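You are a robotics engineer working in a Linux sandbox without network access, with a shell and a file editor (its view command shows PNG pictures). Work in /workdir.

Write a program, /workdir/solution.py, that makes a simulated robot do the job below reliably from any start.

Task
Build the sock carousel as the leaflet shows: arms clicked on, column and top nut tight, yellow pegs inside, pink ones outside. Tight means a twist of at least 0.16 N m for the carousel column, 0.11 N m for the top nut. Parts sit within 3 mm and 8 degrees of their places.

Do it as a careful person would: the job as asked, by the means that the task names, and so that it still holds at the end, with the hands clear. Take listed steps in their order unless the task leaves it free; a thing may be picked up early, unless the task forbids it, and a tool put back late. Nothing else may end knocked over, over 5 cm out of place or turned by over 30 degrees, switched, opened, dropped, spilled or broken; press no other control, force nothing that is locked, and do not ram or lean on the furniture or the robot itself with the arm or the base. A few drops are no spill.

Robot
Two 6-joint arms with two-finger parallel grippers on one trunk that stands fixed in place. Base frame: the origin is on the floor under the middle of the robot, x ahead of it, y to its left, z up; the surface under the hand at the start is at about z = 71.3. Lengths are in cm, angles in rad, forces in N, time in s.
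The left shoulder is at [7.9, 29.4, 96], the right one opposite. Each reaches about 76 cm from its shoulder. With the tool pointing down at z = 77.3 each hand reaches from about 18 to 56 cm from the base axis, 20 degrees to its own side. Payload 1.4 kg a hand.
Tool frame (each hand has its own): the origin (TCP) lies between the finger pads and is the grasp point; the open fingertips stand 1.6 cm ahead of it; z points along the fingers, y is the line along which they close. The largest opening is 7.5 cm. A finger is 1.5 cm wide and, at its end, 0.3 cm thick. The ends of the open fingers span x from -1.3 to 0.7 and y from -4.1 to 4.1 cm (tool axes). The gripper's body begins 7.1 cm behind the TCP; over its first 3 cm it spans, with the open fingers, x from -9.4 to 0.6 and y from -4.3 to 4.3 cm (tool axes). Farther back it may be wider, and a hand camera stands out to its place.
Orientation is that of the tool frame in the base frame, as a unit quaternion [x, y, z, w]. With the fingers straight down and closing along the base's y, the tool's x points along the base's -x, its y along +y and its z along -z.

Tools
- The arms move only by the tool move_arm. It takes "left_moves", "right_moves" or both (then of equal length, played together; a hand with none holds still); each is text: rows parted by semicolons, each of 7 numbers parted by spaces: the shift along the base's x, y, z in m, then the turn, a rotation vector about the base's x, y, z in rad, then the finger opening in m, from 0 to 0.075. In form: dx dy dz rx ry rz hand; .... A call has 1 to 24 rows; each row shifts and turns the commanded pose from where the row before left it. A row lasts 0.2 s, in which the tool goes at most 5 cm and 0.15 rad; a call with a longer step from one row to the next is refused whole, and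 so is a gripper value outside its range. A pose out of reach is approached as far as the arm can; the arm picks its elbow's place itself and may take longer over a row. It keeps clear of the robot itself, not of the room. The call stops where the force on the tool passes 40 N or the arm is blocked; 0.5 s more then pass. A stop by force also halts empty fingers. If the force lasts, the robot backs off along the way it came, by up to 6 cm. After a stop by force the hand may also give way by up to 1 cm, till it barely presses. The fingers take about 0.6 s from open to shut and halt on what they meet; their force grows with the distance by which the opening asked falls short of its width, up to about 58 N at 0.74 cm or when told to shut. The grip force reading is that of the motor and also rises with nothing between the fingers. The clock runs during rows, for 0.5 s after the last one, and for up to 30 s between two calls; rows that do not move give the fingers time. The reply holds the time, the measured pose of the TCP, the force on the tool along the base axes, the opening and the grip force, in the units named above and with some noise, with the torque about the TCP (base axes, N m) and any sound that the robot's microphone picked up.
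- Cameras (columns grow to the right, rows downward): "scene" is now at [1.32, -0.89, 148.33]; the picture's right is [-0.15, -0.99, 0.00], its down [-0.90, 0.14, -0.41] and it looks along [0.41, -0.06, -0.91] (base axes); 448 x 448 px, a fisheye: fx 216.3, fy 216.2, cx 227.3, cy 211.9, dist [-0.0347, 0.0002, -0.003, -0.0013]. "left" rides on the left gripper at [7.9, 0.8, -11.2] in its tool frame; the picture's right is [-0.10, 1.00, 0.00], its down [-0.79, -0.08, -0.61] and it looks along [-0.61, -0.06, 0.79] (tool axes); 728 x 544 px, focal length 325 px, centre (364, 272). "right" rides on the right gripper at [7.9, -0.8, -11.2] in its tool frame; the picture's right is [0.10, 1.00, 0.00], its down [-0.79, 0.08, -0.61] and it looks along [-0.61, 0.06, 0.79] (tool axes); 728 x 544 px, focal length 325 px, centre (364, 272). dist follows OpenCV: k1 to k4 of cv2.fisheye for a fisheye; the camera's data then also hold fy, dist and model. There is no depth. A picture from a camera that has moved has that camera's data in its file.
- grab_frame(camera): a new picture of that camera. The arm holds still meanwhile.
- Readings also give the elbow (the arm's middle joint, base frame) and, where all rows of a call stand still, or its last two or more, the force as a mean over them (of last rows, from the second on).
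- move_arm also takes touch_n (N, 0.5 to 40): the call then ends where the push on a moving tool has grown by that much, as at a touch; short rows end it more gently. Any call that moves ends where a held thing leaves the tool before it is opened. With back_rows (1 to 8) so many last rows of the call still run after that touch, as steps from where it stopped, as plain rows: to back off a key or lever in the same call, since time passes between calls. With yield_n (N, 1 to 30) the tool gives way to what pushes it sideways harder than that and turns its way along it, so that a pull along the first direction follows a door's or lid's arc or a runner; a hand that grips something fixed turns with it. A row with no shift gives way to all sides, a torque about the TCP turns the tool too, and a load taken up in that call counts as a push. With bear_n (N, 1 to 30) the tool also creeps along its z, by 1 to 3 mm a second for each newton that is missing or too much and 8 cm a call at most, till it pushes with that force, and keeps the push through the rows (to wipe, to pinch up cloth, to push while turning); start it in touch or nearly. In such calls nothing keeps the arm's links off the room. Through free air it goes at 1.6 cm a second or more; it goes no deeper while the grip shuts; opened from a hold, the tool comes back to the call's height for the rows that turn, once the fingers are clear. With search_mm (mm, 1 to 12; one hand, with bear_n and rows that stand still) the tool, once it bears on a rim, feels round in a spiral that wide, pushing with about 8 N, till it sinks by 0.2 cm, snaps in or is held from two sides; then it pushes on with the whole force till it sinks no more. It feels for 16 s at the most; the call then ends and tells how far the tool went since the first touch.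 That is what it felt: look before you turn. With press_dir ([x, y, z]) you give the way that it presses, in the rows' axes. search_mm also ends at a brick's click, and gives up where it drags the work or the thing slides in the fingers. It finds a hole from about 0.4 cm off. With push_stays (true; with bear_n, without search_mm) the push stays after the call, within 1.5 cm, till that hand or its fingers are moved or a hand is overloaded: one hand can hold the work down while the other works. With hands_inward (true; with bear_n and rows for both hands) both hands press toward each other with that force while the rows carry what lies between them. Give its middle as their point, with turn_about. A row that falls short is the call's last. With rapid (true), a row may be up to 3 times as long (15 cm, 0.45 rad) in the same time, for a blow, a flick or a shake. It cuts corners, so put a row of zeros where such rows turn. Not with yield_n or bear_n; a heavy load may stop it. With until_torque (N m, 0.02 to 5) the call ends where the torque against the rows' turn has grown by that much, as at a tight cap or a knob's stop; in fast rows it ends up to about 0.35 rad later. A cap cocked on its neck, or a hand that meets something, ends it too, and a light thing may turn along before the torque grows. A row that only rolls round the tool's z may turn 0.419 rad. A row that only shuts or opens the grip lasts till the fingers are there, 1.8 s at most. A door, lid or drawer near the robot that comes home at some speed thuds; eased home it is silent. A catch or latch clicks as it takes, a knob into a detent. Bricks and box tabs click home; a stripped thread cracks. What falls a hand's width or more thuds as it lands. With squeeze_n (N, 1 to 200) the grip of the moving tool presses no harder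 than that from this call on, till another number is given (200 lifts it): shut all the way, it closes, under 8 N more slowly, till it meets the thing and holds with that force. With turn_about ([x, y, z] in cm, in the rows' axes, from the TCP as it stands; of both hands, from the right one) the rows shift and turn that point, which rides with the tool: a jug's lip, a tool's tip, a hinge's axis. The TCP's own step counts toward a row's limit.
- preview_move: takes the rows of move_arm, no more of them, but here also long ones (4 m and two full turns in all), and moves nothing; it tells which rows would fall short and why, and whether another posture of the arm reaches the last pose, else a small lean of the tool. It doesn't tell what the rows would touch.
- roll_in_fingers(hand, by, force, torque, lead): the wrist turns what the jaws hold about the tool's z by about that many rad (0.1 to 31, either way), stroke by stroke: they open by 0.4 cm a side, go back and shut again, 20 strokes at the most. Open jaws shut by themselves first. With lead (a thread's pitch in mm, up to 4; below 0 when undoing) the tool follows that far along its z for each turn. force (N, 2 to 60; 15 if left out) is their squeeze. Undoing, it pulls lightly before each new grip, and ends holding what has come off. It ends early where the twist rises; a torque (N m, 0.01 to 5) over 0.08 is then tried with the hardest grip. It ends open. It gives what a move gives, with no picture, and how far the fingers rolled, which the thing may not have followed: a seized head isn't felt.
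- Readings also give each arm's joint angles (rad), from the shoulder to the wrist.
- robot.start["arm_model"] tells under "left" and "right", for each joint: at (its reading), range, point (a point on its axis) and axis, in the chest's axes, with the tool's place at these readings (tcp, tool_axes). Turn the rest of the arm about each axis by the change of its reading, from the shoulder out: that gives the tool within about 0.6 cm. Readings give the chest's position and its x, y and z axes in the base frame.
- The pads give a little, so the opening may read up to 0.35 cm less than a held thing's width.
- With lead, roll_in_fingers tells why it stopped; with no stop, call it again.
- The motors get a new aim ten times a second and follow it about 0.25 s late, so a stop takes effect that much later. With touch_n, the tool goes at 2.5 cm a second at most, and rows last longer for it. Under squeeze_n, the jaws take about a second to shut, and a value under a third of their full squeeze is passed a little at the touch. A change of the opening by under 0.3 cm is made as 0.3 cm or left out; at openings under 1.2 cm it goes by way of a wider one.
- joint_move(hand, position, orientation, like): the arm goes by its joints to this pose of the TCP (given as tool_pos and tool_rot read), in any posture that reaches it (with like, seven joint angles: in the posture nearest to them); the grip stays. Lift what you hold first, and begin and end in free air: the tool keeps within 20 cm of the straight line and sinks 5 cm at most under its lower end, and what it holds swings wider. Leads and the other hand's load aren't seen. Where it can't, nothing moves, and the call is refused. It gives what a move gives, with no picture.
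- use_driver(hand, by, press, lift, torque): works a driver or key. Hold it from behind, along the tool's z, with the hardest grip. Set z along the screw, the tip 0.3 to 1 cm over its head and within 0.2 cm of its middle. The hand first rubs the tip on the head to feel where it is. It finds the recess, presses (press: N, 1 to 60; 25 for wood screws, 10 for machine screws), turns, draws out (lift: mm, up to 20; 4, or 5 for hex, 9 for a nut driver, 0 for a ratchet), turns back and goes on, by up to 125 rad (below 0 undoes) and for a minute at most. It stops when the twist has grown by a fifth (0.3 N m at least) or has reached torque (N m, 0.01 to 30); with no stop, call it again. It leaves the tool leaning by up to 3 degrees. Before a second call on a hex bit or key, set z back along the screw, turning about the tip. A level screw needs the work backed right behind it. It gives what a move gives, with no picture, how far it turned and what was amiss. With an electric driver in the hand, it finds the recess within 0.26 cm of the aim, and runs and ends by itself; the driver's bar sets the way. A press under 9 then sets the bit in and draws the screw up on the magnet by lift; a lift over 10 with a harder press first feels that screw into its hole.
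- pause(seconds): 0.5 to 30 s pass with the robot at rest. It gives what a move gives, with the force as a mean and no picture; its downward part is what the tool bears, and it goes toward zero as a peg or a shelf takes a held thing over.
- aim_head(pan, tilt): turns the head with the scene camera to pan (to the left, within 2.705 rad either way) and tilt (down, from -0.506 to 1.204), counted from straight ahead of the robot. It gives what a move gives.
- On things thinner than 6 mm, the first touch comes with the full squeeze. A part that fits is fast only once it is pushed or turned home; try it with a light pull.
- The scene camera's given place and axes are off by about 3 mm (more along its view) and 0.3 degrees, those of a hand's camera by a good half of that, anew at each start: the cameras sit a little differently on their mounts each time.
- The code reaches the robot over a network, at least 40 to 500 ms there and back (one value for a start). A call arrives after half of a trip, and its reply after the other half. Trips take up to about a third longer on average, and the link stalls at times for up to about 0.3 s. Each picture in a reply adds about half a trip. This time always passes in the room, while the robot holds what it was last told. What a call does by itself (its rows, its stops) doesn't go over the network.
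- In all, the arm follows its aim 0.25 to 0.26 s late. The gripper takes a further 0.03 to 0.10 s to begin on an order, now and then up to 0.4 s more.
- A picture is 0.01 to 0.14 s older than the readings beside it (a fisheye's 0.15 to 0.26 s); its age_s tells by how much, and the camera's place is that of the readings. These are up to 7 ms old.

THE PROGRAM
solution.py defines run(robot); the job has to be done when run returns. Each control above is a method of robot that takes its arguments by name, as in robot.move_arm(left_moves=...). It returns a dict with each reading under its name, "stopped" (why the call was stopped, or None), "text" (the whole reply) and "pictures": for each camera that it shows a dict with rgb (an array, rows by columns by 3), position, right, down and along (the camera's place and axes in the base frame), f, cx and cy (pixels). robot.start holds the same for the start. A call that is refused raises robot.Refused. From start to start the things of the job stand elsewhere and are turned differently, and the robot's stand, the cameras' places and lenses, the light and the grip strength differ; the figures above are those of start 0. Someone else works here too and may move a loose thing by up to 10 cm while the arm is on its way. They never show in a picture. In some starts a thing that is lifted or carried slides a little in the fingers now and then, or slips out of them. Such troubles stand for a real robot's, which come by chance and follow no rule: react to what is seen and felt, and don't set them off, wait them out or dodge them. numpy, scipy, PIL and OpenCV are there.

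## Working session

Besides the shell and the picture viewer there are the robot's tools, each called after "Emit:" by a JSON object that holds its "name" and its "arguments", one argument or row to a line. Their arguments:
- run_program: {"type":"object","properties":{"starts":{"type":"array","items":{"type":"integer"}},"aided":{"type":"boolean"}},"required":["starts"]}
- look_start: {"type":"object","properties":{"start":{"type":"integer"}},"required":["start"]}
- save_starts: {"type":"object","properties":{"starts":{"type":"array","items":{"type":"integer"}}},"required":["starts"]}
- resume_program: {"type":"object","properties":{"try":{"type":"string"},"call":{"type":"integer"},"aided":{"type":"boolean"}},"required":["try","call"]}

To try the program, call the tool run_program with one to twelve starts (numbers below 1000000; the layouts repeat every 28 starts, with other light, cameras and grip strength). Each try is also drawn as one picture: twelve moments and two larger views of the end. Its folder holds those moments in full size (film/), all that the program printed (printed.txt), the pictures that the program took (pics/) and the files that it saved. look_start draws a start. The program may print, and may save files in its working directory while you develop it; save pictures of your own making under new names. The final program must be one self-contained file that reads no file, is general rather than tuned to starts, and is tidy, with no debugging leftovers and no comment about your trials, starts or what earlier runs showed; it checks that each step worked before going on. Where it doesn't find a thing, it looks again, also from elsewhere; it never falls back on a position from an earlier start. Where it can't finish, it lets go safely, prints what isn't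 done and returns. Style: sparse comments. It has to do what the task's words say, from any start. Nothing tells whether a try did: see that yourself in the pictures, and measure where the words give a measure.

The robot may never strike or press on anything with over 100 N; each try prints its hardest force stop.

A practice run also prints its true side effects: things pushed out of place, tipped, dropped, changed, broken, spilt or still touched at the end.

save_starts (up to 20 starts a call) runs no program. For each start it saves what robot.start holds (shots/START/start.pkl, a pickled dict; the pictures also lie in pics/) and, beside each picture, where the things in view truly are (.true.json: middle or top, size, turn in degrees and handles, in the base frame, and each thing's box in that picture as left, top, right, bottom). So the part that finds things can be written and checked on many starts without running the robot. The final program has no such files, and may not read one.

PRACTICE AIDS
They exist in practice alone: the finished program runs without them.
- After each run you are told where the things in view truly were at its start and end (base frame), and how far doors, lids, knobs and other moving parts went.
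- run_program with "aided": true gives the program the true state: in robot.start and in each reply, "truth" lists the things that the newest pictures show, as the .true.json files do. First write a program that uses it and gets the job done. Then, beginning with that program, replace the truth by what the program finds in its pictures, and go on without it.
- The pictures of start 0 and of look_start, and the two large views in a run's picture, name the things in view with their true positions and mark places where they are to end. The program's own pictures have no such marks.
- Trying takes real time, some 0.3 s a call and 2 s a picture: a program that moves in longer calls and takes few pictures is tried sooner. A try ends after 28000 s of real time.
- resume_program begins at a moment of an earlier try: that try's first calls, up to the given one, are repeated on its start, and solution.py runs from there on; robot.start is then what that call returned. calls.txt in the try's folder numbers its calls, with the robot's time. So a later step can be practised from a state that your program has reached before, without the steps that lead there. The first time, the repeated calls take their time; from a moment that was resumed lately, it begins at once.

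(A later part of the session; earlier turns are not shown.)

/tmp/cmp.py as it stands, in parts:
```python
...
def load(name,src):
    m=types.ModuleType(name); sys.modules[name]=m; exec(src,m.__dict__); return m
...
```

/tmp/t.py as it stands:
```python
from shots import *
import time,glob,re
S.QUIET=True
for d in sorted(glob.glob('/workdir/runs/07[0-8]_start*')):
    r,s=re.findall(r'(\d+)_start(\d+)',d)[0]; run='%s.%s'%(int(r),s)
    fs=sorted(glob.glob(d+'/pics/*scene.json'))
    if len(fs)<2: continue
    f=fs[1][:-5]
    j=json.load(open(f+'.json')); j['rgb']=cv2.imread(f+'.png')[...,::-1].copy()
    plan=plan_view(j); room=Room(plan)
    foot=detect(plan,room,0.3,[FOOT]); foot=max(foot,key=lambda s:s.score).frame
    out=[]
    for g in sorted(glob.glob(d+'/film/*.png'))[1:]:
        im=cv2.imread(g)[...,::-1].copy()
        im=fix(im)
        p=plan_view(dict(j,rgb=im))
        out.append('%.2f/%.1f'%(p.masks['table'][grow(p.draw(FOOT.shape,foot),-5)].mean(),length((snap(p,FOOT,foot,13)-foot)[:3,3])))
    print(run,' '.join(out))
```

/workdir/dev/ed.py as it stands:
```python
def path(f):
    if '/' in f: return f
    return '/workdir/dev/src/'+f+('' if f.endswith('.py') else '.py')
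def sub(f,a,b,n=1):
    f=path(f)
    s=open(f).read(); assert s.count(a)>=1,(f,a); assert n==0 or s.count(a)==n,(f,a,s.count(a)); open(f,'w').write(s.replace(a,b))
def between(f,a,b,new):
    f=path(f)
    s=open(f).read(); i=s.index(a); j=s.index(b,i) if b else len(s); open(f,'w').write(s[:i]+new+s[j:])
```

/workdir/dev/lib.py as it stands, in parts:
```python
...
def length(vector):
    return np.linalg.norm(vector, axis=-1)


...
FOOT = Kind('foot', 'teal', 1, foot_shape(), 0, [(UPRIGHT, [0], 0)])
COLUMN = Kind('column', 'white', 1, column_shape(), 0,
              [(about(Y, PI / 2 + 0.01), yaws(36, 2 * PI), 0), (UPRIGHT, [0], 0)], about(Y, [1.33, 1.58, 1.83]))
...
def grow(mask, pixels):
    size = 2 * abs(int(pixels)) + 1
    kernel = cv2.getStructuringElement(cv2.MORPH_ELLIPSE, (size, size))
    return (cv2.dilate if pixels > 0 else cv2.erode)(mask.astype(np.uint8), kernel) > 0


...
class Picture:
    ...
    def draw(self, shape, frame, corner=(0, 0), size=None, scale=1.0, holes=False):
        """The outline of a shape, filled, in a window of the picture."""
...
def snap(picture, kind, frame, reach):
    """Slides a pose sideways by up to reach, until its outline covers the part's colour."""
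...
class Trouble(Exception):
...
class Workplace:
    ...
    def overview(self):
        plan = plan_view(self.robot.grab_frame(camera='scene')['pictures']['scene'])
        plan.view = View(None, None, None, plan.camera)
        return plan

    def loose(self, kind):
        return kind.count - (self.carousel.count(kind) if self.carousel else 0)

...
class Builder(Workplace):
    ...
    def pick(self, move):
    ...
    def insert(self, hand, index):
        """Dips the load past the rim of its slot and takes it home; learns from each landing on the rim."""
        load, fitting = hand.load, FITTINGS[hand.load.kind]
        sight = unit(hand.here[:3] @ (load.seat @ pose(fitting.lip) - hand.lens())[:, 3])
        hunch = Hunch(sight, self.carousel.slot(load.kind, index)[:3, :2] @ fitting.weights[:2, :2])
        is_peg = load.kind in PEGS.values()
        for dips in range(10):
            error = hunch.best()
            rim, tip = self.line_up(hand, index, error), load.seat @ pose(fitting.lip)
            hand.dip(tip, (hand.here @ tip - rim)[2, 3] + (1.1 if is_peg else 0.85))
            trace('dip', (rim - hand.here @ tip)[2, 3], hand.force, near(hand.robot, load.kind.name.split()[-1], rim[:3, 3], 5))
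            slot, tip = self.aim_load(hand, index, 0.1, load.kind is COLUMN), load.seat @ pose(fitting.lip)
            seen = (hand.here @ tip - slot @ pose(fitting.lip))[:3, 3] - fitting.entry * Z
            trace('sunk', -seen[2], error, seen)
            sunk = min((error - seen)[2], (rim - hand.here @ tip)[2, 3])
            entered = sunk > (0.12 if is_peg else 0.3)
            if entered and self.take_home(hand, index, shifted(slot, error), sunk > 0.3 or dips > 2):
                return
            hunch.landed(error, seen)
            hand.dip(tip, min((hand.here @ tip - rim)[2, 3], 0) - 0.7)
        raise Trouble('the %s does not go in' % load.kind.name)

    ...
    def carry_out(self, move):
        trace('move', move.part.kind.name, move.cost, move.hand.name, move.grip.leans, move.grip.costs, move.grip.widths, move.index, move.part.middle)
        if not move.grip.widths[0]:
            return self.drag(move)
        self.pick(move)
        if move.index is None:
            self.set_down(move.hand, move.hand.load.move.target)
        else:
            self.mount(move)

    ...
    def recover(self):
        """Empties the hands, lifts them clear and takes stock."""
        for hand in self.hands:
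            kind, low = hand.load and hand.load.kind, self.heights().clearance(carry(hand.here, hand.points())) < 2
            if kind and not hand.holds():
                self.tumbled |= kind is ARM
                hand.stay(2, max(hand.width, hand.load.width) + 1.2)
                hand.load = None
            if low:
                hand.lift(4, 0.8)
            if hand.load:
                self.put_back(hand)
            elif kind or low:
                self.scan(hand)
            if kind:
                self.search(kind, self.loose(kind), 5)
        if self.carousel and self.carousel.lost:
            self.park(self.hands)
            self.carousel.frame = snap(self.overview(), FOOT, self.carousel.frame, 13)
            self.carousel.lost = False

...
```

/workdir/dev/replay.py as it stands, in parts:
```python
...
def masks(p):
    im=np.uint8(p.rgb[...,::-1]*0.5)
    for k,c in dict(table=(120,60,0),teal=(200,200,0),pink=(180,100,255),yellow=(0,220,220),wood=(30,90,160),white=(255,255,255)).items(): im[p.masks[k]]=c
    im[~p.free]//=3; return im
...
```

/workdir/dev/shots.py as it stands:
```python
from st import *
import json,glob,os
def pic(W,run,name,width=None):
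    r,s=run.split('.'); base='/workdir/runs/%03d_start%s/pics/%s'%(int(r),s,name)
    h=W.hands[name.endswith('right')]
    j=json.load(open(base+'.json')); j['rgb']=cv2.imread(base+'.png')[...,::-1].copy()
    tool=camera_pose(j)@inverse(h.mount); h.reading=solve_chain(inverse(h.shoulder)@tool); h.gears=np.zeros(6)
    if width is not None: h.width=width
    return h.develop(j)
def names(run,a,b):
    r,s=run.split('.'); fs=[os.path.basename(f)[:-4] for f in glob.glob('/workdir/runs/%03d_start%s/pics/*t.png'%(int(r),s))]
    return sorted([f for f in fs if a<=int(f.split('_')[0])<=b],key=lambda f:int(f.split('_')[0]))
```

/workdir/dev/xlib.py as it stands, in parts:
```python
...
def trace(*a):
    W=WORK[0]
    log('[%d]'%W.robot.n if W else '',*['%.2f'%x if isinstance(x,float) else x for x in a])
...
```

View /workdir/runs/071_start85/film/08_792s.png

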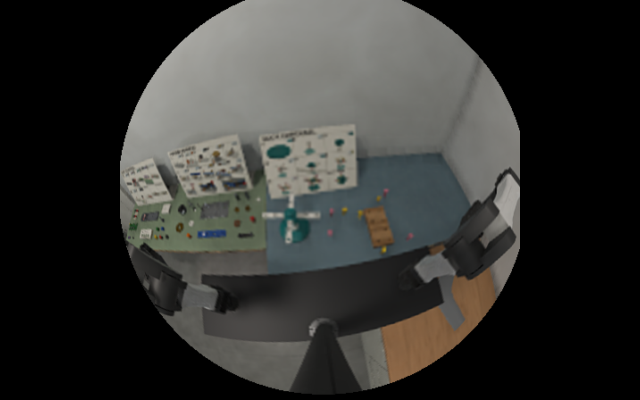

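```bash
cd /workdir; sed -i "s/im=fix(im)/im=cv2.resize(im[:,120:520],(448,448),interpolation=cv2.INTER_CUBIC)/" /tmp/t.py; dev/py /tmp/t.py
```

```text
70.34 0.00/0.5 0.01/0.7 0.00/0.3 0.00/0.5 0.01/0.5 0.00/0.7 0.00/0.7 0.00/0.7 0.01/0.5 0.00/0.7 0.00/0.7
70.39 0.00/0.2 0.00/0.2 0.00/0.2 0.00/0.2 0.07/1.7 0.07/1.7 0.07/1.7 0.06/1.7 0.06/1.7 0.07/0.0 0.05/1.4
70.44 0.00/0.2 0.00/0.2 0.00/0.3 0.00/0.0 0.00/0.2 0.00/0.0 0.00/0.3 0.00/0.3 0.00/0.0 0.00/0.0 0.00/0.2
70.48 0.00/0.3 0.00/0.2 0.00/0.3 0.01/0.2 0.00/0.0 0.00/0.0 0.00/0.2 0.01/0.2 0.00/0.2 0.00/0.2 0.01/0.2
70.52 0.01/0.0 0.01/0.3 0.00/0.0 0.00/0.2 0.00/0.2 0.00/0.2 0.00/0.2 0.01/0.2 0.00/0.3 0.00/0.0 0.00/0.2
70.53 0.00/0.0 0.03/0.3 0.02/0.3 0.03/0.2 0.05/0.0 0.38/4.9 0.39/4.9 0.31/4.9 0.30/4.9 0.38/4.2 0.38/4.9
70.62 0.00/0.2 0.00/0.2 0.01/0.2 0.00/0.2 0.04/1.2 0.05/1.2 0.02/1.0 0.02/1.2 0.02/1.2 0.03/1.2 0.02/0.8
70.73 0.01/0.2 0.01/0.2 0.01/0.2 0.03/0.2 0.04/0.2 0.05/0.2 0.04/0.0 0.02/0.0 0.07/0.0 0.06/0.0 0.03/0.0
70.74 0.00/0.0 0.00/0.2 0.00/0.2 0.00/0.2 0.02/0.2 0.00/0.2 0.00/0.2 0.00/0.2 0.02/1.1 0.00/0.3 0.00/0.2
70.78 0.00/0.3 0.00/0.3 0.00/0.3 0.06/0.5 0.00/0.2 0.01/0.2 0.03/0.2 0.00/0.0 0.06/0.2 0.00/0.0 0.02/0.0
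70.79 0.01/0.2 0.01/0.2 0.01/0.2 0.00/0.2 0.01/0.0 0.00/0.2 0.00/0.0 0.02/0.0 0.00/0.2 0.00/0.0 0.00/0.2
70.81 0.02/0.0 0.01/0.2 0.01/0.0 0.04/0.3 0.04/0.0 0.33/4.7 0.34/4.7 0.34/4.4 0.34/4.4 0.35/4.4 0.34/4.4
71.84 0.00/0.0 0.00/0.2 0.00/0.0 0.00/0.0 0.00/0.0 0.00/0.0 0.00/0.0 0.00/0.0 0.01/0.0 0.01/0.0 0.00/0.0
71.85 0.00/0.2 0.00/0.2 0.00/0.3 0.02/0.3 0.00/0.2 0.00/0.2 0.01/0.0 0.00/0.2 0.01/0.2 0.00/0.2 0.00/0.2
71.86 0.00/0.2 0.00/0.2 0.01/0.3 0.03/0.2 0.01/0.2 0.01/0.2 0.01/0.2 0.01/0.3 0.01/0.3 0.01/0.3 0.00/0.2
71.87 0.00/0.7 0.07/0.0 0.01/0.2 0.01/0.0 0.02/0.2 0.01/0.0 0.00/0.3 0.01/0.3 0.00/0.2 0.00/0.0 0.01/0.0
71.88 0.00/0.2 0.00/0.2 0.00/0.2 0.01/0.2 0.01/0.2 0.01/0.5 0.03/0.3 0.04/0.3 0.01/0.0 0.03/0.2 0.01/0.2
71.89 0.00/0.0 0.01/0.0 0.00/0.2 0.00/0.2 0.01/0.0 0.00/0.2 0.00/0.2 0.01/0.3 0.00/0.2 0.00/0.2 0.00/0.2
71.90 0.00/0.2 0.00/0.3 0.00/0.2 0.02/0.2 0.01/1.0 0.01/1.0 0.01/1.0 0.02/0.8 0.05/1.0 0.04/0.0 0.01/1.0
71.91 0.00/0.2 0.00/0.2 0.00/0.2 0.00/0.2 0.00/0.2 0.00/0.2 0.00/0.2 0.00/0.2 0.00/0.2 0.00/0.2 0.00/0.2
71.92 0.00/0.2 0.00/0.2 0.00/0.2 0.00/0.2 0.00/0.2 0.00/0.0 0.00/0.0 0.00/0.2 0.00/0.2 0.00/0.2 0.00/0.0
71.93 0.02/0.2 0.00/0.2 0.01/0.2 0.03/0.0 0.00/0.0 0.00/0.2 0.03/0.2 0.02/0.5 0.01/0.2 0.01/0.2 0.01/0.0
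71.94 0.00/0.2 0.00/0.2 0.00/0.2 0.04/0.0 0.01/0.3 0.00/0.0 0.00/0.0 0.01/0.0 0.00/0.2 0.02/0.0 0.00/0.0
71.95 0.01/0.2 0.00/0.2 0.00/0.2 0.02/0.3 0.08/1.9 0.08/1.9 0.08/1.9 0.09/1.7 0.08/1.7 0.08/0.0 0.06/1.7
72.84 0.00/0.0 0.00/0.2 0.02/0.0 0.00/0.0 0.00/0.3 0.00/0.2 0.00/0.2 0.00/0.2 0.00/0.3 0.00/0.0 0.00/0.0
72.91 0.00/0.2 0.00/0.2 0.00/0.2 0.00/0.2 0.00/0.0 0.00/0.2 0.00/0.2 0.00/0.2 0.00/0.2 0.01/0.2 0.00/0.2
72.92 0.00/0.0 0.00/0.2 0.02/0.0 0.01/0.0 0.06/0.5 0.03/0.0 0.02/0.2 0.01/0.2 0.02/0.0 0.02/0.0 0.03/0.0
78.92 0.04/0.0 0.00/0.2 0.18/9.7 0.84/9.7 0.83/9.5 0.83/9.5 0.83/9.5 0.83/9.5 0.83/9.5 0.83/9.5 0.65/9.7
```

```bash
cd /workdir; for f in runs/0[67]*/trace.txt; do grep -B1 "\] set down" $f | grep land | awk -v f=$f '{print $4, f, $1}'; done | sort -n | awk '{a[NR]=$0} END {print NR; for(i=1;i<=NR;i+=int(NR/12)) print a[i]; for(i=NR-14;i<=NR;i++) print a[i]}'
```

```text
282
-1.00 runs/065_start68/trace.txt [744]
-0.17 runs/061_start48/trace.txt [541]
-0.12 runs/065_start75/trace.txt [100]
-0.07 runs/070_start34/trace.txt [65]
-0.05 runs/066_start59/trace.txt [290]
-0.03 runs/062_start55/trace.txt [60]
-0.00 runs/066_start80/trace.txt [671]
0.01 runs/070_start62/trace.txt [611]
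0.03 runs/062_start55/trace.txt [123]
0.05 runs/070_start78/trace.txt [100]
0.08 runs/070_start44/trace.txt [59]
0.17 runs/066_start81/trace.txt [1030]
0.86 runs/067_start76/trace.txt [59]
0.35 runs/066_start56/trace.txt [1303]
0.41 runs/064_start55/trace.txt [134]
0.44 runs/078_start92/trace.txt [61]
0.51 runs/061_start48/trace.txt [708]
0.51 runs/066_start59/trace.txt [471]
0.57 runs/065_start63/trace.txt [77]
0.63 runs/066_start59/trace.txt [408]
0.67 runs/065_start63/trace.txt [544]
0.85 runs/061_start48/trace.txt [907]
0.86 runs/067_start76/trace.txt [59]
0.98 runs/060_start39/trace.txt [1086]
1.11 runs/061_start48/trace.txt [1065]
1.29 runs/061_start48/trace.txt [828]
1.50 runs/078_start92/trace.txt [98]
1.68 runs/060_start39/trace.txt [312]
```

```bash
cd /workdir; cat > /tmp/e.py <<'EOF'
from ed import *
sub('g_job','''    def loose(self, kind):
''','''    def follow_foot(self):
        """Finds the foot again if the head sees bare table where it stood; tells whether it has been moved."""
        plan, frame = self.overview(), self.carousel.frame
        if plan.masks['table'][grow(plan.draw(FOOT.shape, frame), -5)].mean() > 0.12:
            self.carousel.frame = snap(plan, FOOT, frame, 13)
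        return length((self.carousel.frame - frame)[:3, 3]) > 1.5

    def loose(self, kind):
''')
sub('h_build','''        self.pick(move)
        if move.index is None:
''','''        self.pick(move)
        if self.follow_foot():
            raise Trouble('the carousel has been moved')
        if move.index is None:
''')
sub('h_build','''        """Empties the hands, lifts them clear and takes stock."""
''','''        """Empties the hands, lifts them clear and takes stock."""
        if self.carousel:
            self.follow_foot()
''')
EOF
dev/py /tmp/e.py; dev/fresh "[(W.attempt(W.next_step), checkpoint(W)) for _ in range(9) if not (W.carousel and W.carousel.count(COLUMN))]"
```

```text
(no output)
```

Emit:
{"name": "resume_program", "arguments": {
  "try": "071_start92",
  "call": 60,
  "aided": true
}}

```text
start 92: the program ran to its end; ended at 547 s after 312 calls; force stops 0; side effects: none; picture: runs/079_start92/film.png
truly, at the start (base frame, cm): weighted carousel foot middle [41.0, -8.5, 75.8], turned -105.0 degrees; carousel hub middle [54.4, -37.5, 75.1], turned 36.0 degrees; carousel arm middle [36.8, -55.8, 74.5], turned -95.0 degrees; carousel arm middle [34.6, -30.2, 74.5], turned 87.0 degrees; carousel arm middle [40.1, -33.4, 74.5], turned -76.0 degrees; carousel arm middle [44.9, -30.0, 74.5], turned -92.0 degrees; yellow sock peg middle [31.2, -58.0, 76.6], turned 165.0 degrees; yellow sock peg middle [32.1, -22.3, 76.6], turned 131.0 degrees; yellow sock peg middle [55.7, -54.8, 76.6], turned 125.0 degrees; pink sock peg middle [55.3, -30.0, 76.6], turned -100.0 degrees; pink sock peg middle [29.5, -27.9, 76.6], turned 163.0 degrees; pink sock peg middle [28.2, -35.2, 76.6], turned 62.0 degrees; pink sock peg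 middle [47.0, -20.4, 76.6], turned 174.0 degrees; carousel column middle [56.0, -20.0, 75.6], turned -90.0 degrees; top nut middle [44.6, -55.0, 75.0], turned -51.0 degrees; peg block middle [37.5, -44.5, 75.2], turned -90.0 degrees
truly, at the end (base frame, cm): weighted carousel foot middle [41.0, -8.5, 75.8], turned -104.0 degrees; carousel hub middle [54.4, -37.5, 75.1], turned 36.0 degrees; carousel arm middle [36.8, -55.8, 74.5], turned -95.0 degrees; carousel arm middle [34.6, -30.2, 74.5], turned 87.0 degrees; carousel arm middle [40.1, -33.4, 74.5], turned -76.0 degrees; carousel arm middle [44.9, -30.0, 74.5], turned -92.0 degrees; yellow sock peg middle [51.2, -21.3, 76.6], turned -145.0 degrees; pink sock peg middle [55.3, -30.0, 76.6], turned -100.0 degrees; pink sock peg middle [47.0, -20.4, 76.6], turned 174.0 degrees; carousel column middle [41.0, -8.5, 82.5], turned 34.0 degrees; top nut middle [44.6, -55.0, 75.0], turned -51.0 degrees; crank grip middle [48.5, 9.5, 75.7], turned 90.0 degrees; crank arm middle [41.5, 13.3, 75.4], turned -90.0 degrees; brake disc middle [48.0, 18.0, 74.5], turned -90.0 degrees; carousel leaflet middle [69.4, -24.0, 87.3], turned -90.0 degrees; thumb nut middle [55.0, 18.5, 74.7], turned 90.0 degrees
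Trying again: the column does not go in
```

```bash
cd /workdir; grep -v "search" runs/079_start92/trace.txt | cut -c1-200 | head -150
```

```text
== state 46 t=218 cpu=18 []
[46] clearings 44.16 44.13
[46] move column 55.51 right [0.52] [0.14] [0.] None [ 58.04 -18.32  75.6 ]
[48] confirm column 0.83 181.22 0.88 1.00 [ 0.07  0.08  0.13  0.   -0.   -0.01] [-0.11 -0.05  0.13]
[51] drag from [-0.04  0.02 -0.09 -0.    0.    0.  ] [ 0.2 -0.7  1.9] [([58.4, -18.0, 75.6], 2.0, 90, 73.5)]
[52] drag to [-2.9  -0.64 -0.58 -0.    0.    0.  ] [ 6.6  0.9 -0.9] [-2.64 -0.55  0.  ]
[54] dragged [([55.2, -18.3, 75.6], -12.0, 91, 73.4)]
== state 54 t=242 cpu=30 []
[54] move column 6.07 right [-1.22] [1.45] [2.85] None [ 55.03 -18.48  75.51]
[56] confirm column 0.86 171.89 0.69 0.98 [-0.16 -0.09  0.13 -0.    0.   -0.  ] [-0.06 -0.09  0.13]
[56] opening 1.90
[59] confirm column 0.86 189.38 0.70 0.95 [ 0.03  0.01 -0.05  0.   -0.    0.01] [ 0.02  0.04 -0.05]
[60] pick miss [-0.07 -0.15  0.05 -0.   -0.    0.  ]
[65]    held 0.74 158.66 [-2.   -0.03  1.93]
[69]    land 0.48 0.31 [0.2 0.2 2.2]
[70]    land 0.18 0.04 [ 0.4 -0.3  2.6]
[71]    land -0.12 -0.08 [ 0. -1.  2.]
[72] set down [([28.3, -5.8, 75.6], 0.0, 91, 73.7)]
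== state 76 t=272 cpu=33 []
[76] move column 2.14 left [1.31] [0.86] [2.85] 0 [27.29 -6.03 75.6 ]
[81] confirm column 0.80 162.23 0.96 1.00 [ 0.1  -0.05 -0.09 -0.   -0.   -0.  ] [ 0.   -0.   -0.01]
[81] opening 1.90
[83] confirm column 0.83 179.02 0.95 1.00 [-0.13 -0.08 -0.01  0.    0.   -0.  ] [ 0.   -0.   -0.01]
[84] pick miss [ 0.09 -0.13 -0.11 -0.   -0.   -0.  ]
[89]    held 0.77 117.00 [ 4.89 -0.06  2.19]
   [89] met 0.69/101 dz -0.00 spun [0. 0. 0.] [0. 0. 0.] [(36.0, 0)]  ERR column lean 75 along 0.07 prior 0.02 lat 0.00
[89]    miss [10.27  2.8  -0.32  0.14 -0.93  0.  ]
[96]    held 0.87 123.00 [ 4.89 -0.06  2.16]
   [96] met 0.75/158 dz 0.10 spun [0. 0. 0.] [0. 0. 0.] [(36.0, 0)]  ERR column lean 75 along -0.05 prior -0.10 lat 0.05
[96]    miss [ 2.74  2.76  1.35  0.17 -0.11  0.  ]
[102]    held 0.88 123.00 [ 4.89 -0.07  2.16]
   [102] met 0.81/161 dz 0.08 spun [0. 0. 0.] [0. 0. 0.] [(36.0, 0)]  ERR column lean 75 along -0.05 prior -0.10 lat 0.05
[102]    miss [-0.03  1.09  0.52  0.37  0.33  0.  ]
[105]    held 0.85 123.00 [ 4.89 -0.07  2.16]
   [105] met 0.78/163 dz 0.08 spun [0. 0. 0.] [0. 0. 0.] [(36.0, 0)]  ERR column lean 75 along 0.11 prior 0.06 lat 0.05
[105]    miss [-1.14 -0.72  0.53 -0.02  0.27  0.  ]
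[110]    held 0.85 123.00 [ 4.89 -0.06  2.16]
   [110] met 0.78/168 dz 0.08 spun [0. 0. 0.] [0. 0. 0.] [(36.0, 0)]  ERR column lean 75 along -0.06 prior -0.11 lat 0.02
[110]    miss [ 2.37 -0.22  0.07  0.24  0.06  0.  ]
[115] dip 0.30 [-1.2  1.1  2.8] [([41.0, -8.5, 83.3], 57.0, 1, 77.3)]
[116]    held 0.82 123.00 [ 4.89 -0.07  2.16]
   [116] met 0.88/151 dz 0.05 spun [0. 0. 0.] [0. 0. 0.] [(36.0, 0)]  ERR column lean 75 along 0.07 prior 0.02 lat 0.06
[116] sunk 0.27 [-0.03  0.04  0.01] [ 0.1  -0.16 -0.27]
[118]    held 0.84 123.00 [ 4.89 -0.06  2.17]
   [118] met 0.82/114 dz 0.12 spun [0. 0. 0.] [0. 0. 0.] [(36.0, 0)]  ERR column lean 75 along 0.10 prior 0.05 lat 0.02
[118]    miss [-1.83  0.11 -1.75  0.32  0.77  0.  ]
[120]    held 0.83 123.00 [ 4.88 -0.07  2.17]
   [120] met 0.79/166 dz 0.10 spun [0. 0. 0.] [0. 0. 0.] [(36.0, 0)]  ERR column lean 75 along 0.04 prior -0.02 lat 0.05
[120]    miss [ 0.59 -0.53 -0.15  0.28  0.29  0.  ]
[121] dip 0.08 [-2.3  1.8  3.9] [([41.0, -8.4, 83.5], 57.0, 1, 77.6)]
[122]    held 0.82 123.00 [ 4.88 -0.07  2.17]
   [122] met 0.86/158 dz -0.01 spun [0. 0. 0.] [0. 0. 0.] [(36.0, 0)]  ERR column lean 75 along 0.14 prior 0.08 lat 0.07
[122] sunk -0.01 [ 0.06 -0.08 -0.01] [ 0.06 -0.1   0.01]
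[124]    held 0.85 123.00 [ 4.88 -0.07  2.18]
   [124] met 0.77/116 dz 0.09 spun [0. 0. 0.] [0. 0. 0.] [(36.0, 0)]  ERR column lean 75 along 0.03 prior -0.03 lat 0.11
[124]    miss [-0.17 -1.03 -1.58  0.28  0.47  0.  ]
[126]    held 0.83 123.00 [ 4.88 -0.07  2.17]
   [126] met 0.76/162 dz 0.11 spun [0. 0. 0.] [0. 0. 0.] [(36.0, 0)]  ERR column lean 75 along -0.11 prior -0.17 lat 0.07
[126]    miss [ 0.66 -0.01 -0.24 -0.05  0.32  0.  ]
[127] dip 0.09 [-2.7  2.7  4.3] [([40.9, -8.5, 83.5], 56.0, 1, 77.6)]
[128]    held 0.86 123.00 [ 4.88 -0.07  2.17]
   [128] met 0.80/157 dz 0.01 spun [0. 0. 0.] [0. 0. 0.] [(36.0, 0)]  ERR column lean 75 along 0.03 prior -0.03 lat 0.06
[128] sunk -0.00 [-0.03  0.04  0.01] [-0.03 -0.03  0.  ]
[130]    held 0.86 123.00 [ 4.88 -0.07  2.17]
   [130] met 0.64/156 dz 0.12 spun [0. 0. 0.] [0. 0. 0.] [(36.0, 0)]  ERR column lean 75 along 0.00 prior -0.06 lat 0.03
[130]    miss [-1.99  0.51 -0.99 -0.07  0.41 -0.  ]
[133]    held 0.84 123.00 [ 4.88 -0.07  2.17]
   [133] met 0.80/168 dz 0.12 spun [0. 0. 0.] [0. 0. 0.] [(36.0, 0)]  ERR column lean 75 along 0.03 prior -0.03 lat 0.01
[133]    miss [-0.75  0.73  0.4  -0.15 -0.08  0.  ]
[138]    held 0.85 123.00 [ 4.87 -0.07  2.19]
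   [138] met 0.71/171 dz 0.10 spun [0. 0. 0.] [0. 0. 0.] [(36.0, 0)]  ERR column lean 75 along 0.01 prior -0.06 lat 0.05
[138]    miss [ 0.83 -0.61  0.57 -0.41 -0.28 -0.  ]
[140]    held 0.85 123.00 [ 4.88 -0.06  2.16]
   [140] met 0.68/176 dz 0.06 spun [0. 0. 0.] [0. 0. 0.] [(36.0, 0)]  ERR column lean 75 along 0.10 prior 0.04 lat 0.08
[140]    miss [ 0.21  0.55  0.34 -0.26 -0.35 -0.  ]
[141] dip 0.04 [-3.2  3.7  4.3] [([40.9, -8.5, 83.5], 56.0, 2, 77.5)]
[142]    held 0.84 123.00 [ 4.87 -0.07  2.18]
   [142] met 0.85/162 dz 0.02 spun [0. 0. 0.] [0. 0. 0.] [(36.0, 0)]  ERR column lean 75 along 0.06 prior -0.00 lat 0.08
[142] sunk -0.02 [-0.11  0.15  0.02] [-0.01  0.01  0.02]
[144]    held 0.85 123.00 [ 4.87 -0.07  2.18]
   [144] met 0.71/170 dz 0.11 spun [0. 0. 0.] [0. 0. 0.] [(36.0, 0)]  ERR column lean 75 along -0.04 prior -0.11 lat 0.08
[144]    miss [-2.3   0.13  0.16 -0.23  0.01 -0.  ]
[147]    held 0.83 109.00 [ 4.92 -0.06  2.07]
   [147] met 0.79/126 dz 0.07 spun [0. 0. 0.] [0. 0. 0.] [(36.0, 0)]  ERR column lean 75 along -0.04 prior -0.09 lat 0.02
[147]    miss [ 2.5   0.06 -0.59 -0.25 -0.59  0.  ]
[152]    held 0.83 109.00 [ 4.92 -0.06  2.06]
   [152] met 0.81/172 dz 0.08 spun [0. 0. 0.] [0. 0. 0.] [(36.0, 0)]  ERR column lean 75 along 0.05 prior 0.00 lat 0.04
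[152]    miss [-0.09 -0.08  0.45 -0.28 -0.57  0.  ]
[153] dip 0.08 [-2.6  2.9  4.8] [([40.9, -8.5, 83.5], 56.0, 2, 77.5)]
[154]    held 0.84 109.00 [ 4.91 -0.06  2.07]
   [154] met 0.77/158 dz 0.02 spun [0. 0. 0.] [0. 0. 0.] [(36.0, 0)]  ERR column lean 75 along 0.06 prior 0.01 lat 0.07
[154] sunk -0.00 [-0.14  0.19  0.03] [-0.04  0.09  0.  ]
[156]    held 0.87 108.00 [ 4.9  -0.06  2.09]
   [156] met 0.82/120 dz 0.12 spun [0. 0. 0.] [0. 0. 0.] [(36.0, 0)]  ERR column lean 75 along 0.08 prior 0.02 lat 0.06
[156]    miss [-4.81 -0.08 -1.07 -0.31 -0.08 -0.  ]
[163]    held 0.87 107.00 [ 4.91 -0.06  2.05]
   [163] met 0.77/152 dz 0.13 spun [0. 0. 0.] [0. 0. 0.] [(36.0, 0)]  ERR column lean 75 along -0.11 prior -0.17 lat 0.02
[163]    miss [ 4.81  1.01  0.15  0.38  0.19 -0.  ]
[165]    held 0.83 109.00 [ 4.93 -0.06  2.02]
   [165] met 0.77/164 dz 0.14 spun [0. 0. 0.] [0. 0. 0.] [(36.0, 0)]  ERR column lean 75 along 0.04 prior -0.01 lat 0.03
[165]    miss [-0.38 -1.71  0.07 -0.05 -0.23  0.  ]
[168]    held 0.83 109.00 [ 4.92 -0.06  2.04]
   [168] met 0.75/162 dz 0.15 spun [0. 0. 0.] [0. 0. 0.] [(36.0, 0)]  ERR column lean 75 along -0.07 prior -0.12 lat 0.02
[168]    miss [ 0.72 -0.52  0.35  0.34 -0.18 -0.  ]
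[169] dip 0.15 [-2.1  2.8  4.3] [([41.0, -8.3, 83.5], 57.0, 2, 77.6)]
[170]    held 0.85 107.00 [ 4.92 -0.06  2.04]
   [170] met 0.88/154 dz 0.04 spun [0. 0. 0.] [0. 0. 0.] [(36.0, 0)]  ERR column lean 75 along -0.04 prior -0.09 lat 0.05
[170] sunk -0.00 [-0.18  0.24  0.03] [-0.1   0.21  0.  ]
[172]    held 0.81 107.00 [ 4.89 -0.07  2.11]
   [172] met 0.90/113 dz 0.11 spun [0. 0. 0.] [0. 0. 0.] [(36.0, 0)]  ERR column lean 75 along 0.16 prior 0.09 lat 0.01
[172]    miss [ 4.55 -0.69 -2.15  0.33  0.34 -0.  ]
[176]    held 0.88 109.00 [ 4.93 -0.06  2.  ]
   [176] met 0.77/164 dz 0.20 spun [0. 0. 0.] [0. 0. 0.] [(36.0, 0)]  ERR column lean 75 along 0.04 prior -0.00 lat 0.05
[176]    miss [ 3.37  0.39  0.46 -0.03 -0.41 -0.  ]
[181]    held 0.86 109.00 [ 4.92 -0.06  2.03]
   [181] met 0.85/151 dz 0.12 spun [0. 0. 0.] [0. 0. 0.] [(36.0, 0)]  ERR column lean 75 along -0.10 prior -0.15 lat 0.02
[181]    miss [ 1.81 -0.99  0.84 -0.11  0.19  0.  ]
[186]    held 0.82 107.00 [ 4.92 -0.07  2.04]
   [186] met 0.84/154 dz 0.12 spun [0. 0. 0.] [0. 0. 0.] [(36.0, 0)]  ERR column lean 75 along -0.12 prior -0.18 lat 0.10
[186]    miss [ 1.05 -0.69  0.01  0.05  0.52 -0.  ]
[187] dip 0.05 [-2.   1.6  3.9] [([41.2, -8.7, 83.5], 57.0, 0, 77.6)]
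[188]    held 0.85 107.00 [ 4.93 -0.06  1.99]
   [188] met 0.83/150 dz 0.07 spun [0. 0. 0.] [0. 0. 0.] [(36.0, 0)]  ERR column lean 75 along -0.01 prior -0.05 lat 0.03
[188] sunk 0.02 [ 0.19 -0.24 -0.03] [ 0.23 -0.26 -0.02]
[190]    held 0.80 107.00 [ 4.9  -0.06  2.06]
   [190] met 0.69/148 dz 0.11 spun [0. 0. 0.] [0. 0. 0.] [(36.0, 0)]  ERR column lean 75 along -0.03 prior -0.11 lat 0.09
[190]    miss [-10.75  -0.38  -0.71   0.01   0.77  -0.  ]
[196]    held 0.83 106.00 [ 4.92 -0.06  2.01]
   [196] met 0.78/158 dz 0.11 spun [0. 0. 0.] [0. 0. 0.] [(36.0, 0)]  ERR column lean 75 along 0.04 prior -0.01 lat 0.01
[196]    miss [ 0.88  0.46  0.77 -0.13 -0.09 -0.  ]
[198]    held 0.84 106.00 [ 4.93 -0.06  2.01]
   [198] met 0.83/155 dz 0.10 spun [0. 0. 0.] [0. 0. 0.] [(36.0, 0)]  ERR column lean 75 along -0.08 prior -0.14 lat 0.06
[198]    miss [ 0.87 -0.64  0.05 -0.11  0.16  0.  ]
[199] dip 0.10 [-0.9  1.3  3.6] [([40.8, -8.2, 83.5], 57.0, 1, 77.6)]
[200]    held 0.86 106.00 [ 4.93 -0.06  2.  ]
   [200] met 0.83/150 dz 0.04 spun [0. 0. 0.] [0. 0. 0.] [(36.0, 0)]  ERR column lean 75 along 0.02 prior -0.04 lat 0.04
[200] sunk 0.01 [-0.24  0.3   0.04] [-0.15  0.26 -0.01]
[202]    held 0.80 107.00 [ 4.92 -0.06  2.01]
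   [202] met 0.83/147 dz 0.11 spun [0. 0. 0.] [0. 0. 0.] [(36.0, 0)]  ERR column lean 75 along 0.02 prior -0.04 lat 0.06
[202]    miss [ 5.76 -0.67 -1.89 -0.15  0.5  -0.  ]
[208]    held 0.83 107.00 [ 4.92 -0.07  2.03]
   [208] met 0.83/155 dz 0.12 spun [0. 0. 0.] [0. 0. 0.] [(36.0, 0)]  ERR column lean 75 along -0.00 prior -0.07 lat 0.07
[208]    miss [ 1.12  0.53  0.58  0.15  0.45 -0.  ]
[210]    held 0.81 106.00 [ 4.92 -0.07  2.01]
   [210] met 0.82/151 dz 0.12 spun [0. 0. 0.] [0. 0. 0.] [(36.0, 0)]  ERR column lean 75 along -0.05 prior -0.11 lat 0.04
[210]    miss [ 1.13 -0.3   0.15  0.05  0.56 -0.  ]
[214]    held 0.77 106.00 [ 4.92 -0.07  2.02]
   [214] met 0.79/150 dz 0.11 spun [0. 0. 0.] [0. 0. 0.] [(36.0, 0)]  ERR column lean 75 along 0.04 prior -0.03 lat 0.04
[214]    miss [0.12 0.33 0.04 0.   0.58 0.  ]
[215] dip 0.31 [-1.1  1.4  2.7] [([41.0, -8.5, 83.2], 57.0, 0, 77.3)]
```

```bash
cd /workdir; cat > /tmp/t.py <<'EOF'
import glob,re,collections
import numpy as np
C=collections.defaultdict(list); half=collections.defaultdict(list)
for f in sorted(glob.glob('/workdir/runs/06[3-9]*/trace.txt')+glob.glob('/workdir/runs/07*/trace.txt')):
    kind=None; s=[]
    for l in open(f):
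        m=re.match(r'\[\d+\] move (\D+) \d',l)
        if m: kind=m[1].split()[-1]; s=[]
        m=re.match(r'\[\d+\] dip (\S+)',l)
        if m: d=float(m[1])
        m=re.match(r'\[\d+\] sunk (\S+)',l)
        if m: s.append(min(d,float(m[1])))
        if '] seated' in l or 'does not go in' in l:
            C[kind].append(len(s)+('does not' in l)); half[kind]+=[x for x in (s if 'does not' in l else s[:-1])]
for k in C:
    print(k,np.bincount(C[k])); print('   failed dips sunk:',np.histogram(half[k],[-9,-0.1,0,0.05,0.1,0.15,0.2,0.25,0.3,0.5,9])[0])
EOF
python3 /tmp/t.py
```

```text
column [ 0 32  8  4  0  1  0  0  1  0  0  1]
   failed dips sunk: [ 0  5 21  5  0  1  1  3  1  0]
hub [ 0 45]
   failed dips sunk: [0 0 0 0 0 0 0 0 0 0]
arm [  0 156  17   1   1   1   1   1   0   1   0   2]
   failed dips sunk: [18 24  5 11  4  2  1  0  0  0]
nut [ 0 32  6  2  0  1  1  1]
   failed dips sunk: [0 8 1 4 7 4 1 0 0 0]
peg [  0 309  26   1   1   2   0   0   0   0   1]
   failed dips sunk: [20 14  3  3  3  3  1  0  1  0]
```

```bash
cd /workdir; cat > /tmp/e.py <<'EOF'
from ed import *
sub('h_build','entered = sunk > (0.12 if is_peg else 0.3)','entered = sunk > (0.12 if is_peg or load.kind is COLUMN else 0.3)')
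EOF
dev/py /tmp/e.py; cat runs/071_start84/printed.txt; ls runs/071_start84/pics | grep png | wc -l; wc -l runs/071_start84/calls.txt; cat dev/pics.py; ls runs/071_start84/pics | grep png | sed 's/.png//' | sort -n | tr '\n' ' ' | tail -c 600
```

```text
Trying again: the yellow peg is not where it was
Trying again: the yellow peg does not follow the fingertips
Trying again: the yellow peg does not follow the fingertips
Trying again: the yellow peg does not follow the fingertips
Trying again: the yellow peg does not follow the fingertips
Trying again: the yellow peg does not follow the fingertips
Trying again: the yellow peg does not follow the fingertips
Trying again: the yellow peg does not follow the fingertips
Trying again: the yellow peg does not follow the fingertips
Trying again: the yellow peg does not follow the fingertips
Trying again: the yellow peg does not follow the fingertips
Trying again: the yellow peg does not follow the fingertips
The carousel is built.
238
1105 runs/071_start84/calls.txt
import sys,glob,cv2,numpy as np,os
run,start=sys.argv[1].split('.'); a,b=int(sys.argv[2]),int(sys.argv[3]); cols=int(sys.argv[4]) if len(sys.argv)>4 else 4; sc=float(sys.argv[5]) if len(sys.argv)>5 else 0.55
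fs=[f for f in sorted(glob.glob('/workdir/runs/%03d_start%s/pics/*.png'%(int(run),start)),key=lambda f:int(os.path.basename(f).split('_')[0])) if a<=int(os.path.basename(f).split('_')[0])<=b]
ims=[]
for f in fs:
    im=cv2.resize(cv2.imread(f),(int(728*sc),int(544*sc)),interpolation=cv2.INTER_AREA); cv2.putText(im,os.path.basename(f)[:-4],(4,16),0,0.55,(0,255,255),2); ims.append(im)
while len(ims)%cols: ims.append(0*ims[0])
cv2.imwrite('/workdir/dev/a.png',np.vstack([np.hstack(ims[i:i+cols]) for i in range(0,len(ims),cols)]))
 893_right 899_right 902_right 905_right 912_right 923_right 928_left 930_left 937_left 947_left 950_left 952_left 958_left 970_left 972_left 974_left 979_left 981_left 985_left 987_left 998_left 1000_left 1002_left 1007_left 1009_left 1011_left 1013_left 1026_left 1032_right 1034_right 1037_right 1044_right 1046_right 1052_right 1057_right 1059_right 1069_right 1074_left 1076_left 1078_left 1084_left 1086_left 1092_left 1094_left 1104_left 1106_left 1108_left 1112_right 1115_right 1120_right 1130_right 1134_left 1136_left 1142_left 1144_left 1147_left 1149_left 1161_left 1166_right 1171_left 
```

View /workdir/runs/071_start84/film.png

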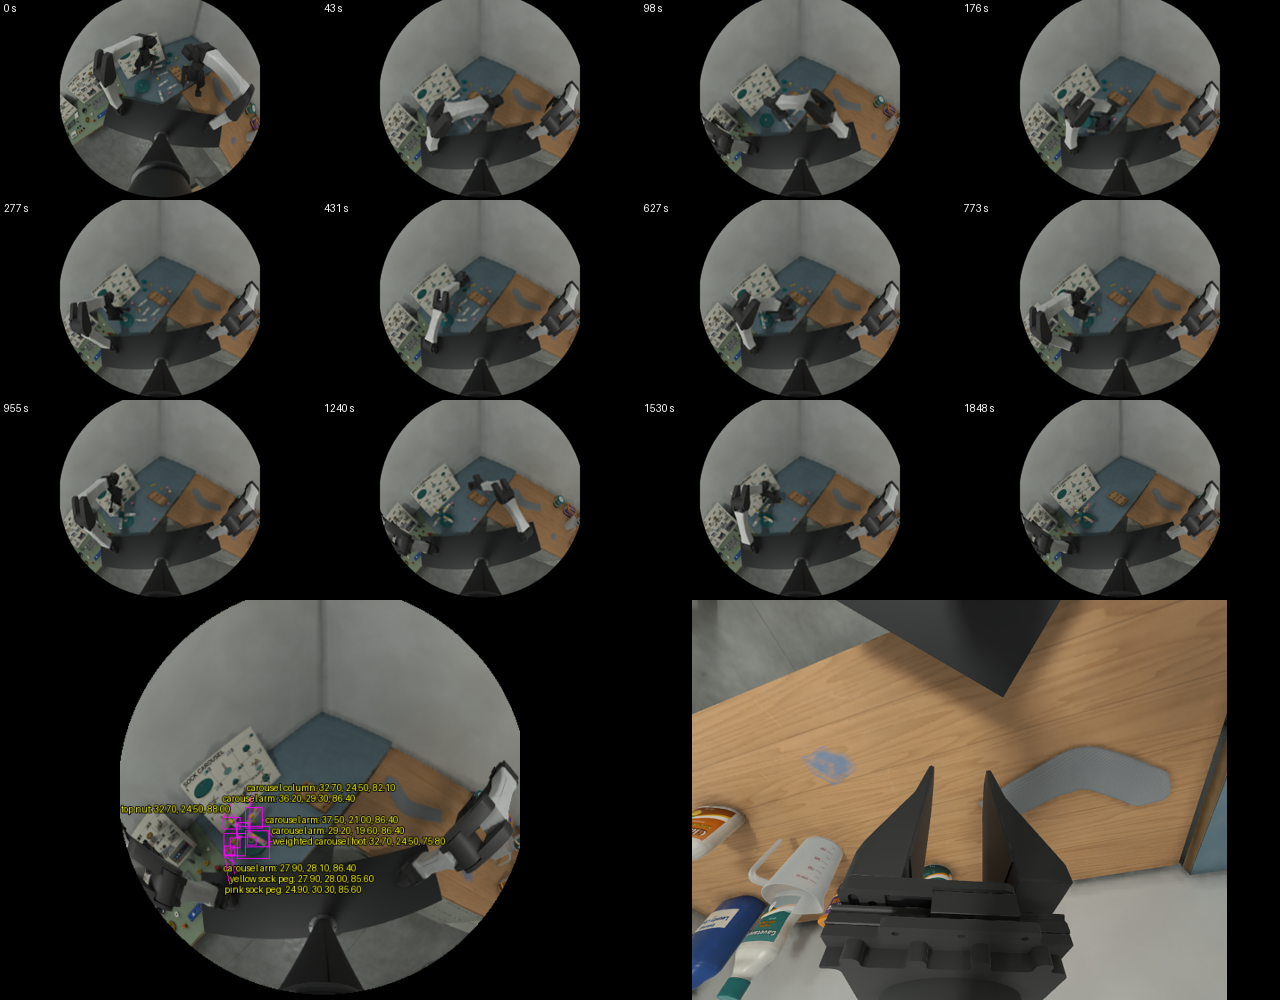

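```bash
cd /workdir; awk '$2>950 && $2<1500 && /grab/ {printf "%s:%s ", $1,$2}' runs/071_start84/calls.txt; python3 dev/pics.py 71.84 690 830 6 0.36
```

```text
580:953.2 582:954.9 594:969.6 598:979.8 600:982.9 606:993.0 609:996.8 615:1004.9 620:1011.2 622:1013.0 631:1023.5 636:1037.8 641:1045.6 645:1056.1 647:1059.0 652:1067.3 655:1071.7 660:1078.1 665:1084.8 669:1089.8 671:1091.7 683:1106.0 685:1113.0 690:1120.7 696:1140.7 703:1152.1 705:1154.6 711:1173.2 716:1180.9 718:1183.4 720:1188.2 726:1197.7 728:1201.5 735:1212.3 737:1214.8 739:1220.4 744:1228.3 746:1236.0 751:1243.7 753:1246.2 755:1252.5 760:1260.3 766:1279.0 773:1289.6 775:1292.2 781:1310.4 787:1320.0 789:1325.5 794:1333.4 796:1338.3 801:1346.0 803:1348.6 805:1353.2 811:1362.3 813:1364.9 819:1384.0 825:1393.6 831:1412.8 837:1422.1 840:1431.3 843:1435.6 850:1447.8 860:1458.5 865:1474.2 867:1477.1 874:1485.5 884:1497.0 
```

View /workdir/dev/a.png

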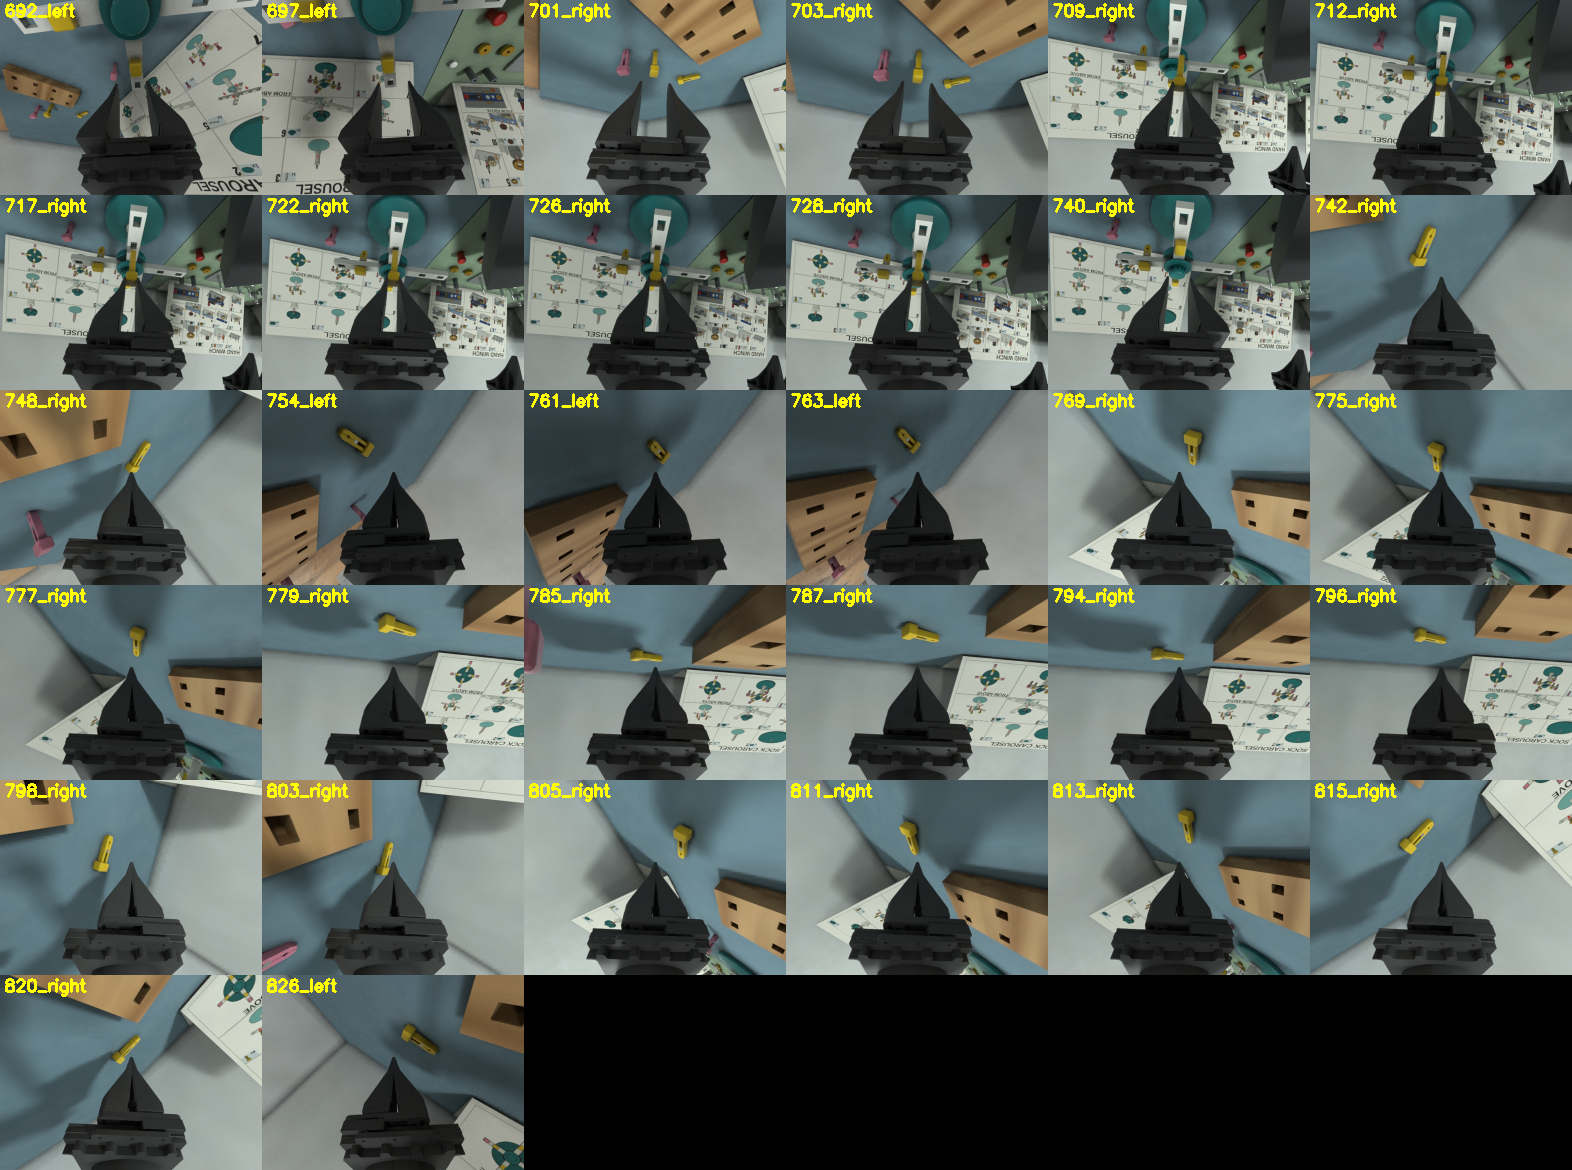

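```bash
cd /workdir; grep -n "def boot" -A14 dev/xlib.py dev/devrun.py | cut -c1-220; grep "== state\|\] move" runs/072_start84/trace.txt | tail -22 | cut -c1-150; cat /tmp/x.py
```

```text
dev/xlib.py:13:def boot(robot,path):
dev/xlib.py-14-    import re
dev/xlib.py-15-    robot=Logged(robot,int(re.findall(r'(\d+)\.pkl',path)[0])); W=load_state(path,robot); WORK[0]=W
dev/xlib.py-16-    for h in W.hands:
dev/xlib.py-17-        if not hasattr(h,'gears'): h.gears=np.tanh((h.aim-h.reading)/0.003); h.heard=''
dev/xlib.py-18-    for v in W.map.views:
dev/xlib.py-19-        if not hasattr(v,'gears'): v.gears=None if v.lag is None else np.tanh(v.lag/0.003); W.map.old=True
dev/xlib.py-20-    if W.map.__dict__.pop('old',0): W.map.adjust()
dev/xlib.py-21-    W.__dict__.setdefault('tumbled',False); W.__dict__.setdefault('upturned',None); W.doubt=0
dev/xlib.py-22-    if W.carousel: W.carousel.__dict__.setdefault('lost',False); W.carousel.__dict__.setdefault('missed',set())
dev/xlib.py-23-    for h in W.hands: h.__dict__.setdefault('failures',[]); h.__dict__.setdefault('last_held',np.full(3,-100.)); h.__dict__.setdefault('usual_leads',np.array([-FRICTION,FRICTION]))
dev/xlib.py-24-    if W.carousel: W.carousel.__dict__.setdefault('skews',np.zeros(4)); W.carousel.__dict__.setdefault('unchecked',[]); W.carousel.update()
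dev/xlib.py-25-    if hasattr(W.room,'frame'):
dev/xlib.py-26-        L=pickle.load(open(path.rsplit('/',1)[0]+'/log.pkl','rb')); p=[e['r']['pictures']['scene'] for e in L['log'] if e['kw'].get('camera')=='scene'][0]
dev/xlib.py-27-        W.room=W.map.room=Room(plan_view(dict(p,rgb=cv2.imdecode(p['rgb'],1)))); W.ground=Heights.ground(W.room,W.hands)
[385] move arm 3.21 left [0.] [0.] [1.8] 1 [37.93 -2.   74.5 ]
== state 409 t=640 cpu=51 [('arm', 1)]
[409] move nut 1.34 left [0.7] [0.24] [2.85] 0 [58.74  5.76 74.99]
== state 448 t=691 cpu=53 [('nut', 0)]
== state 528 t=870 cpu=54 [('nut', 0)]
[528] move yellow peg 3.03 right [0.7] [1.05] [1.38] 2 [59.81 -9.84 76.65]
== state 569 t=931 cpu=58 [('yellow peg', 2)]
[569] move yellow peg 3.32 left [0.] [0.25] [1.38] 0 [40.45 12.1  76.65]
== state 596 t=973 cpu=61 [('yellow peg', 0)]
[603] move yellow peg 2.52 right [0.52] [0.44] [1.38] 3 [ 54.69 -16.78  76.65]
== state 645 t=1041 cpu=67 [('yellow peg', 3)]
[657] move yellow peg 3.42 right [0.87] [1.93] [1.38] 1 [67.36  0.03 76.65]
== state 688 t=1115 cpu=72 [('yellow peg', 1)]
[688] move pink peg 1.31 left [0.35] [0.1] [1.38] 2 [29.98  0.32 76.64]
== state 726 t=1181 cpu=79 [('pink peg', 2)]
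[726] move pink peg 1.72 right [0.52] [0.44] [1.38] 1 [ 42.17 -13.32  76.65]
== state 773 t=1243 cpu=85 [('pink peg', 1)]
[773] move pink peg 1.73 left [0.] [0.25] [1.38] 0 [47.04 18.17 76.66]
== state 811 t=1298 cpu=91 [('pink peg', 0)]
[819] move pink peg 1.84 right [0.52] [0.44] [1.38] 3 [ 59.59 -15.23  76.65]
[824] move pink peg 4.75 right [0.7] [1.05] [1.38] 3 [ 59.82 -15.28  76.65]
== state 862 t=1378 cpu=96 [('pink peg', 3)]
```

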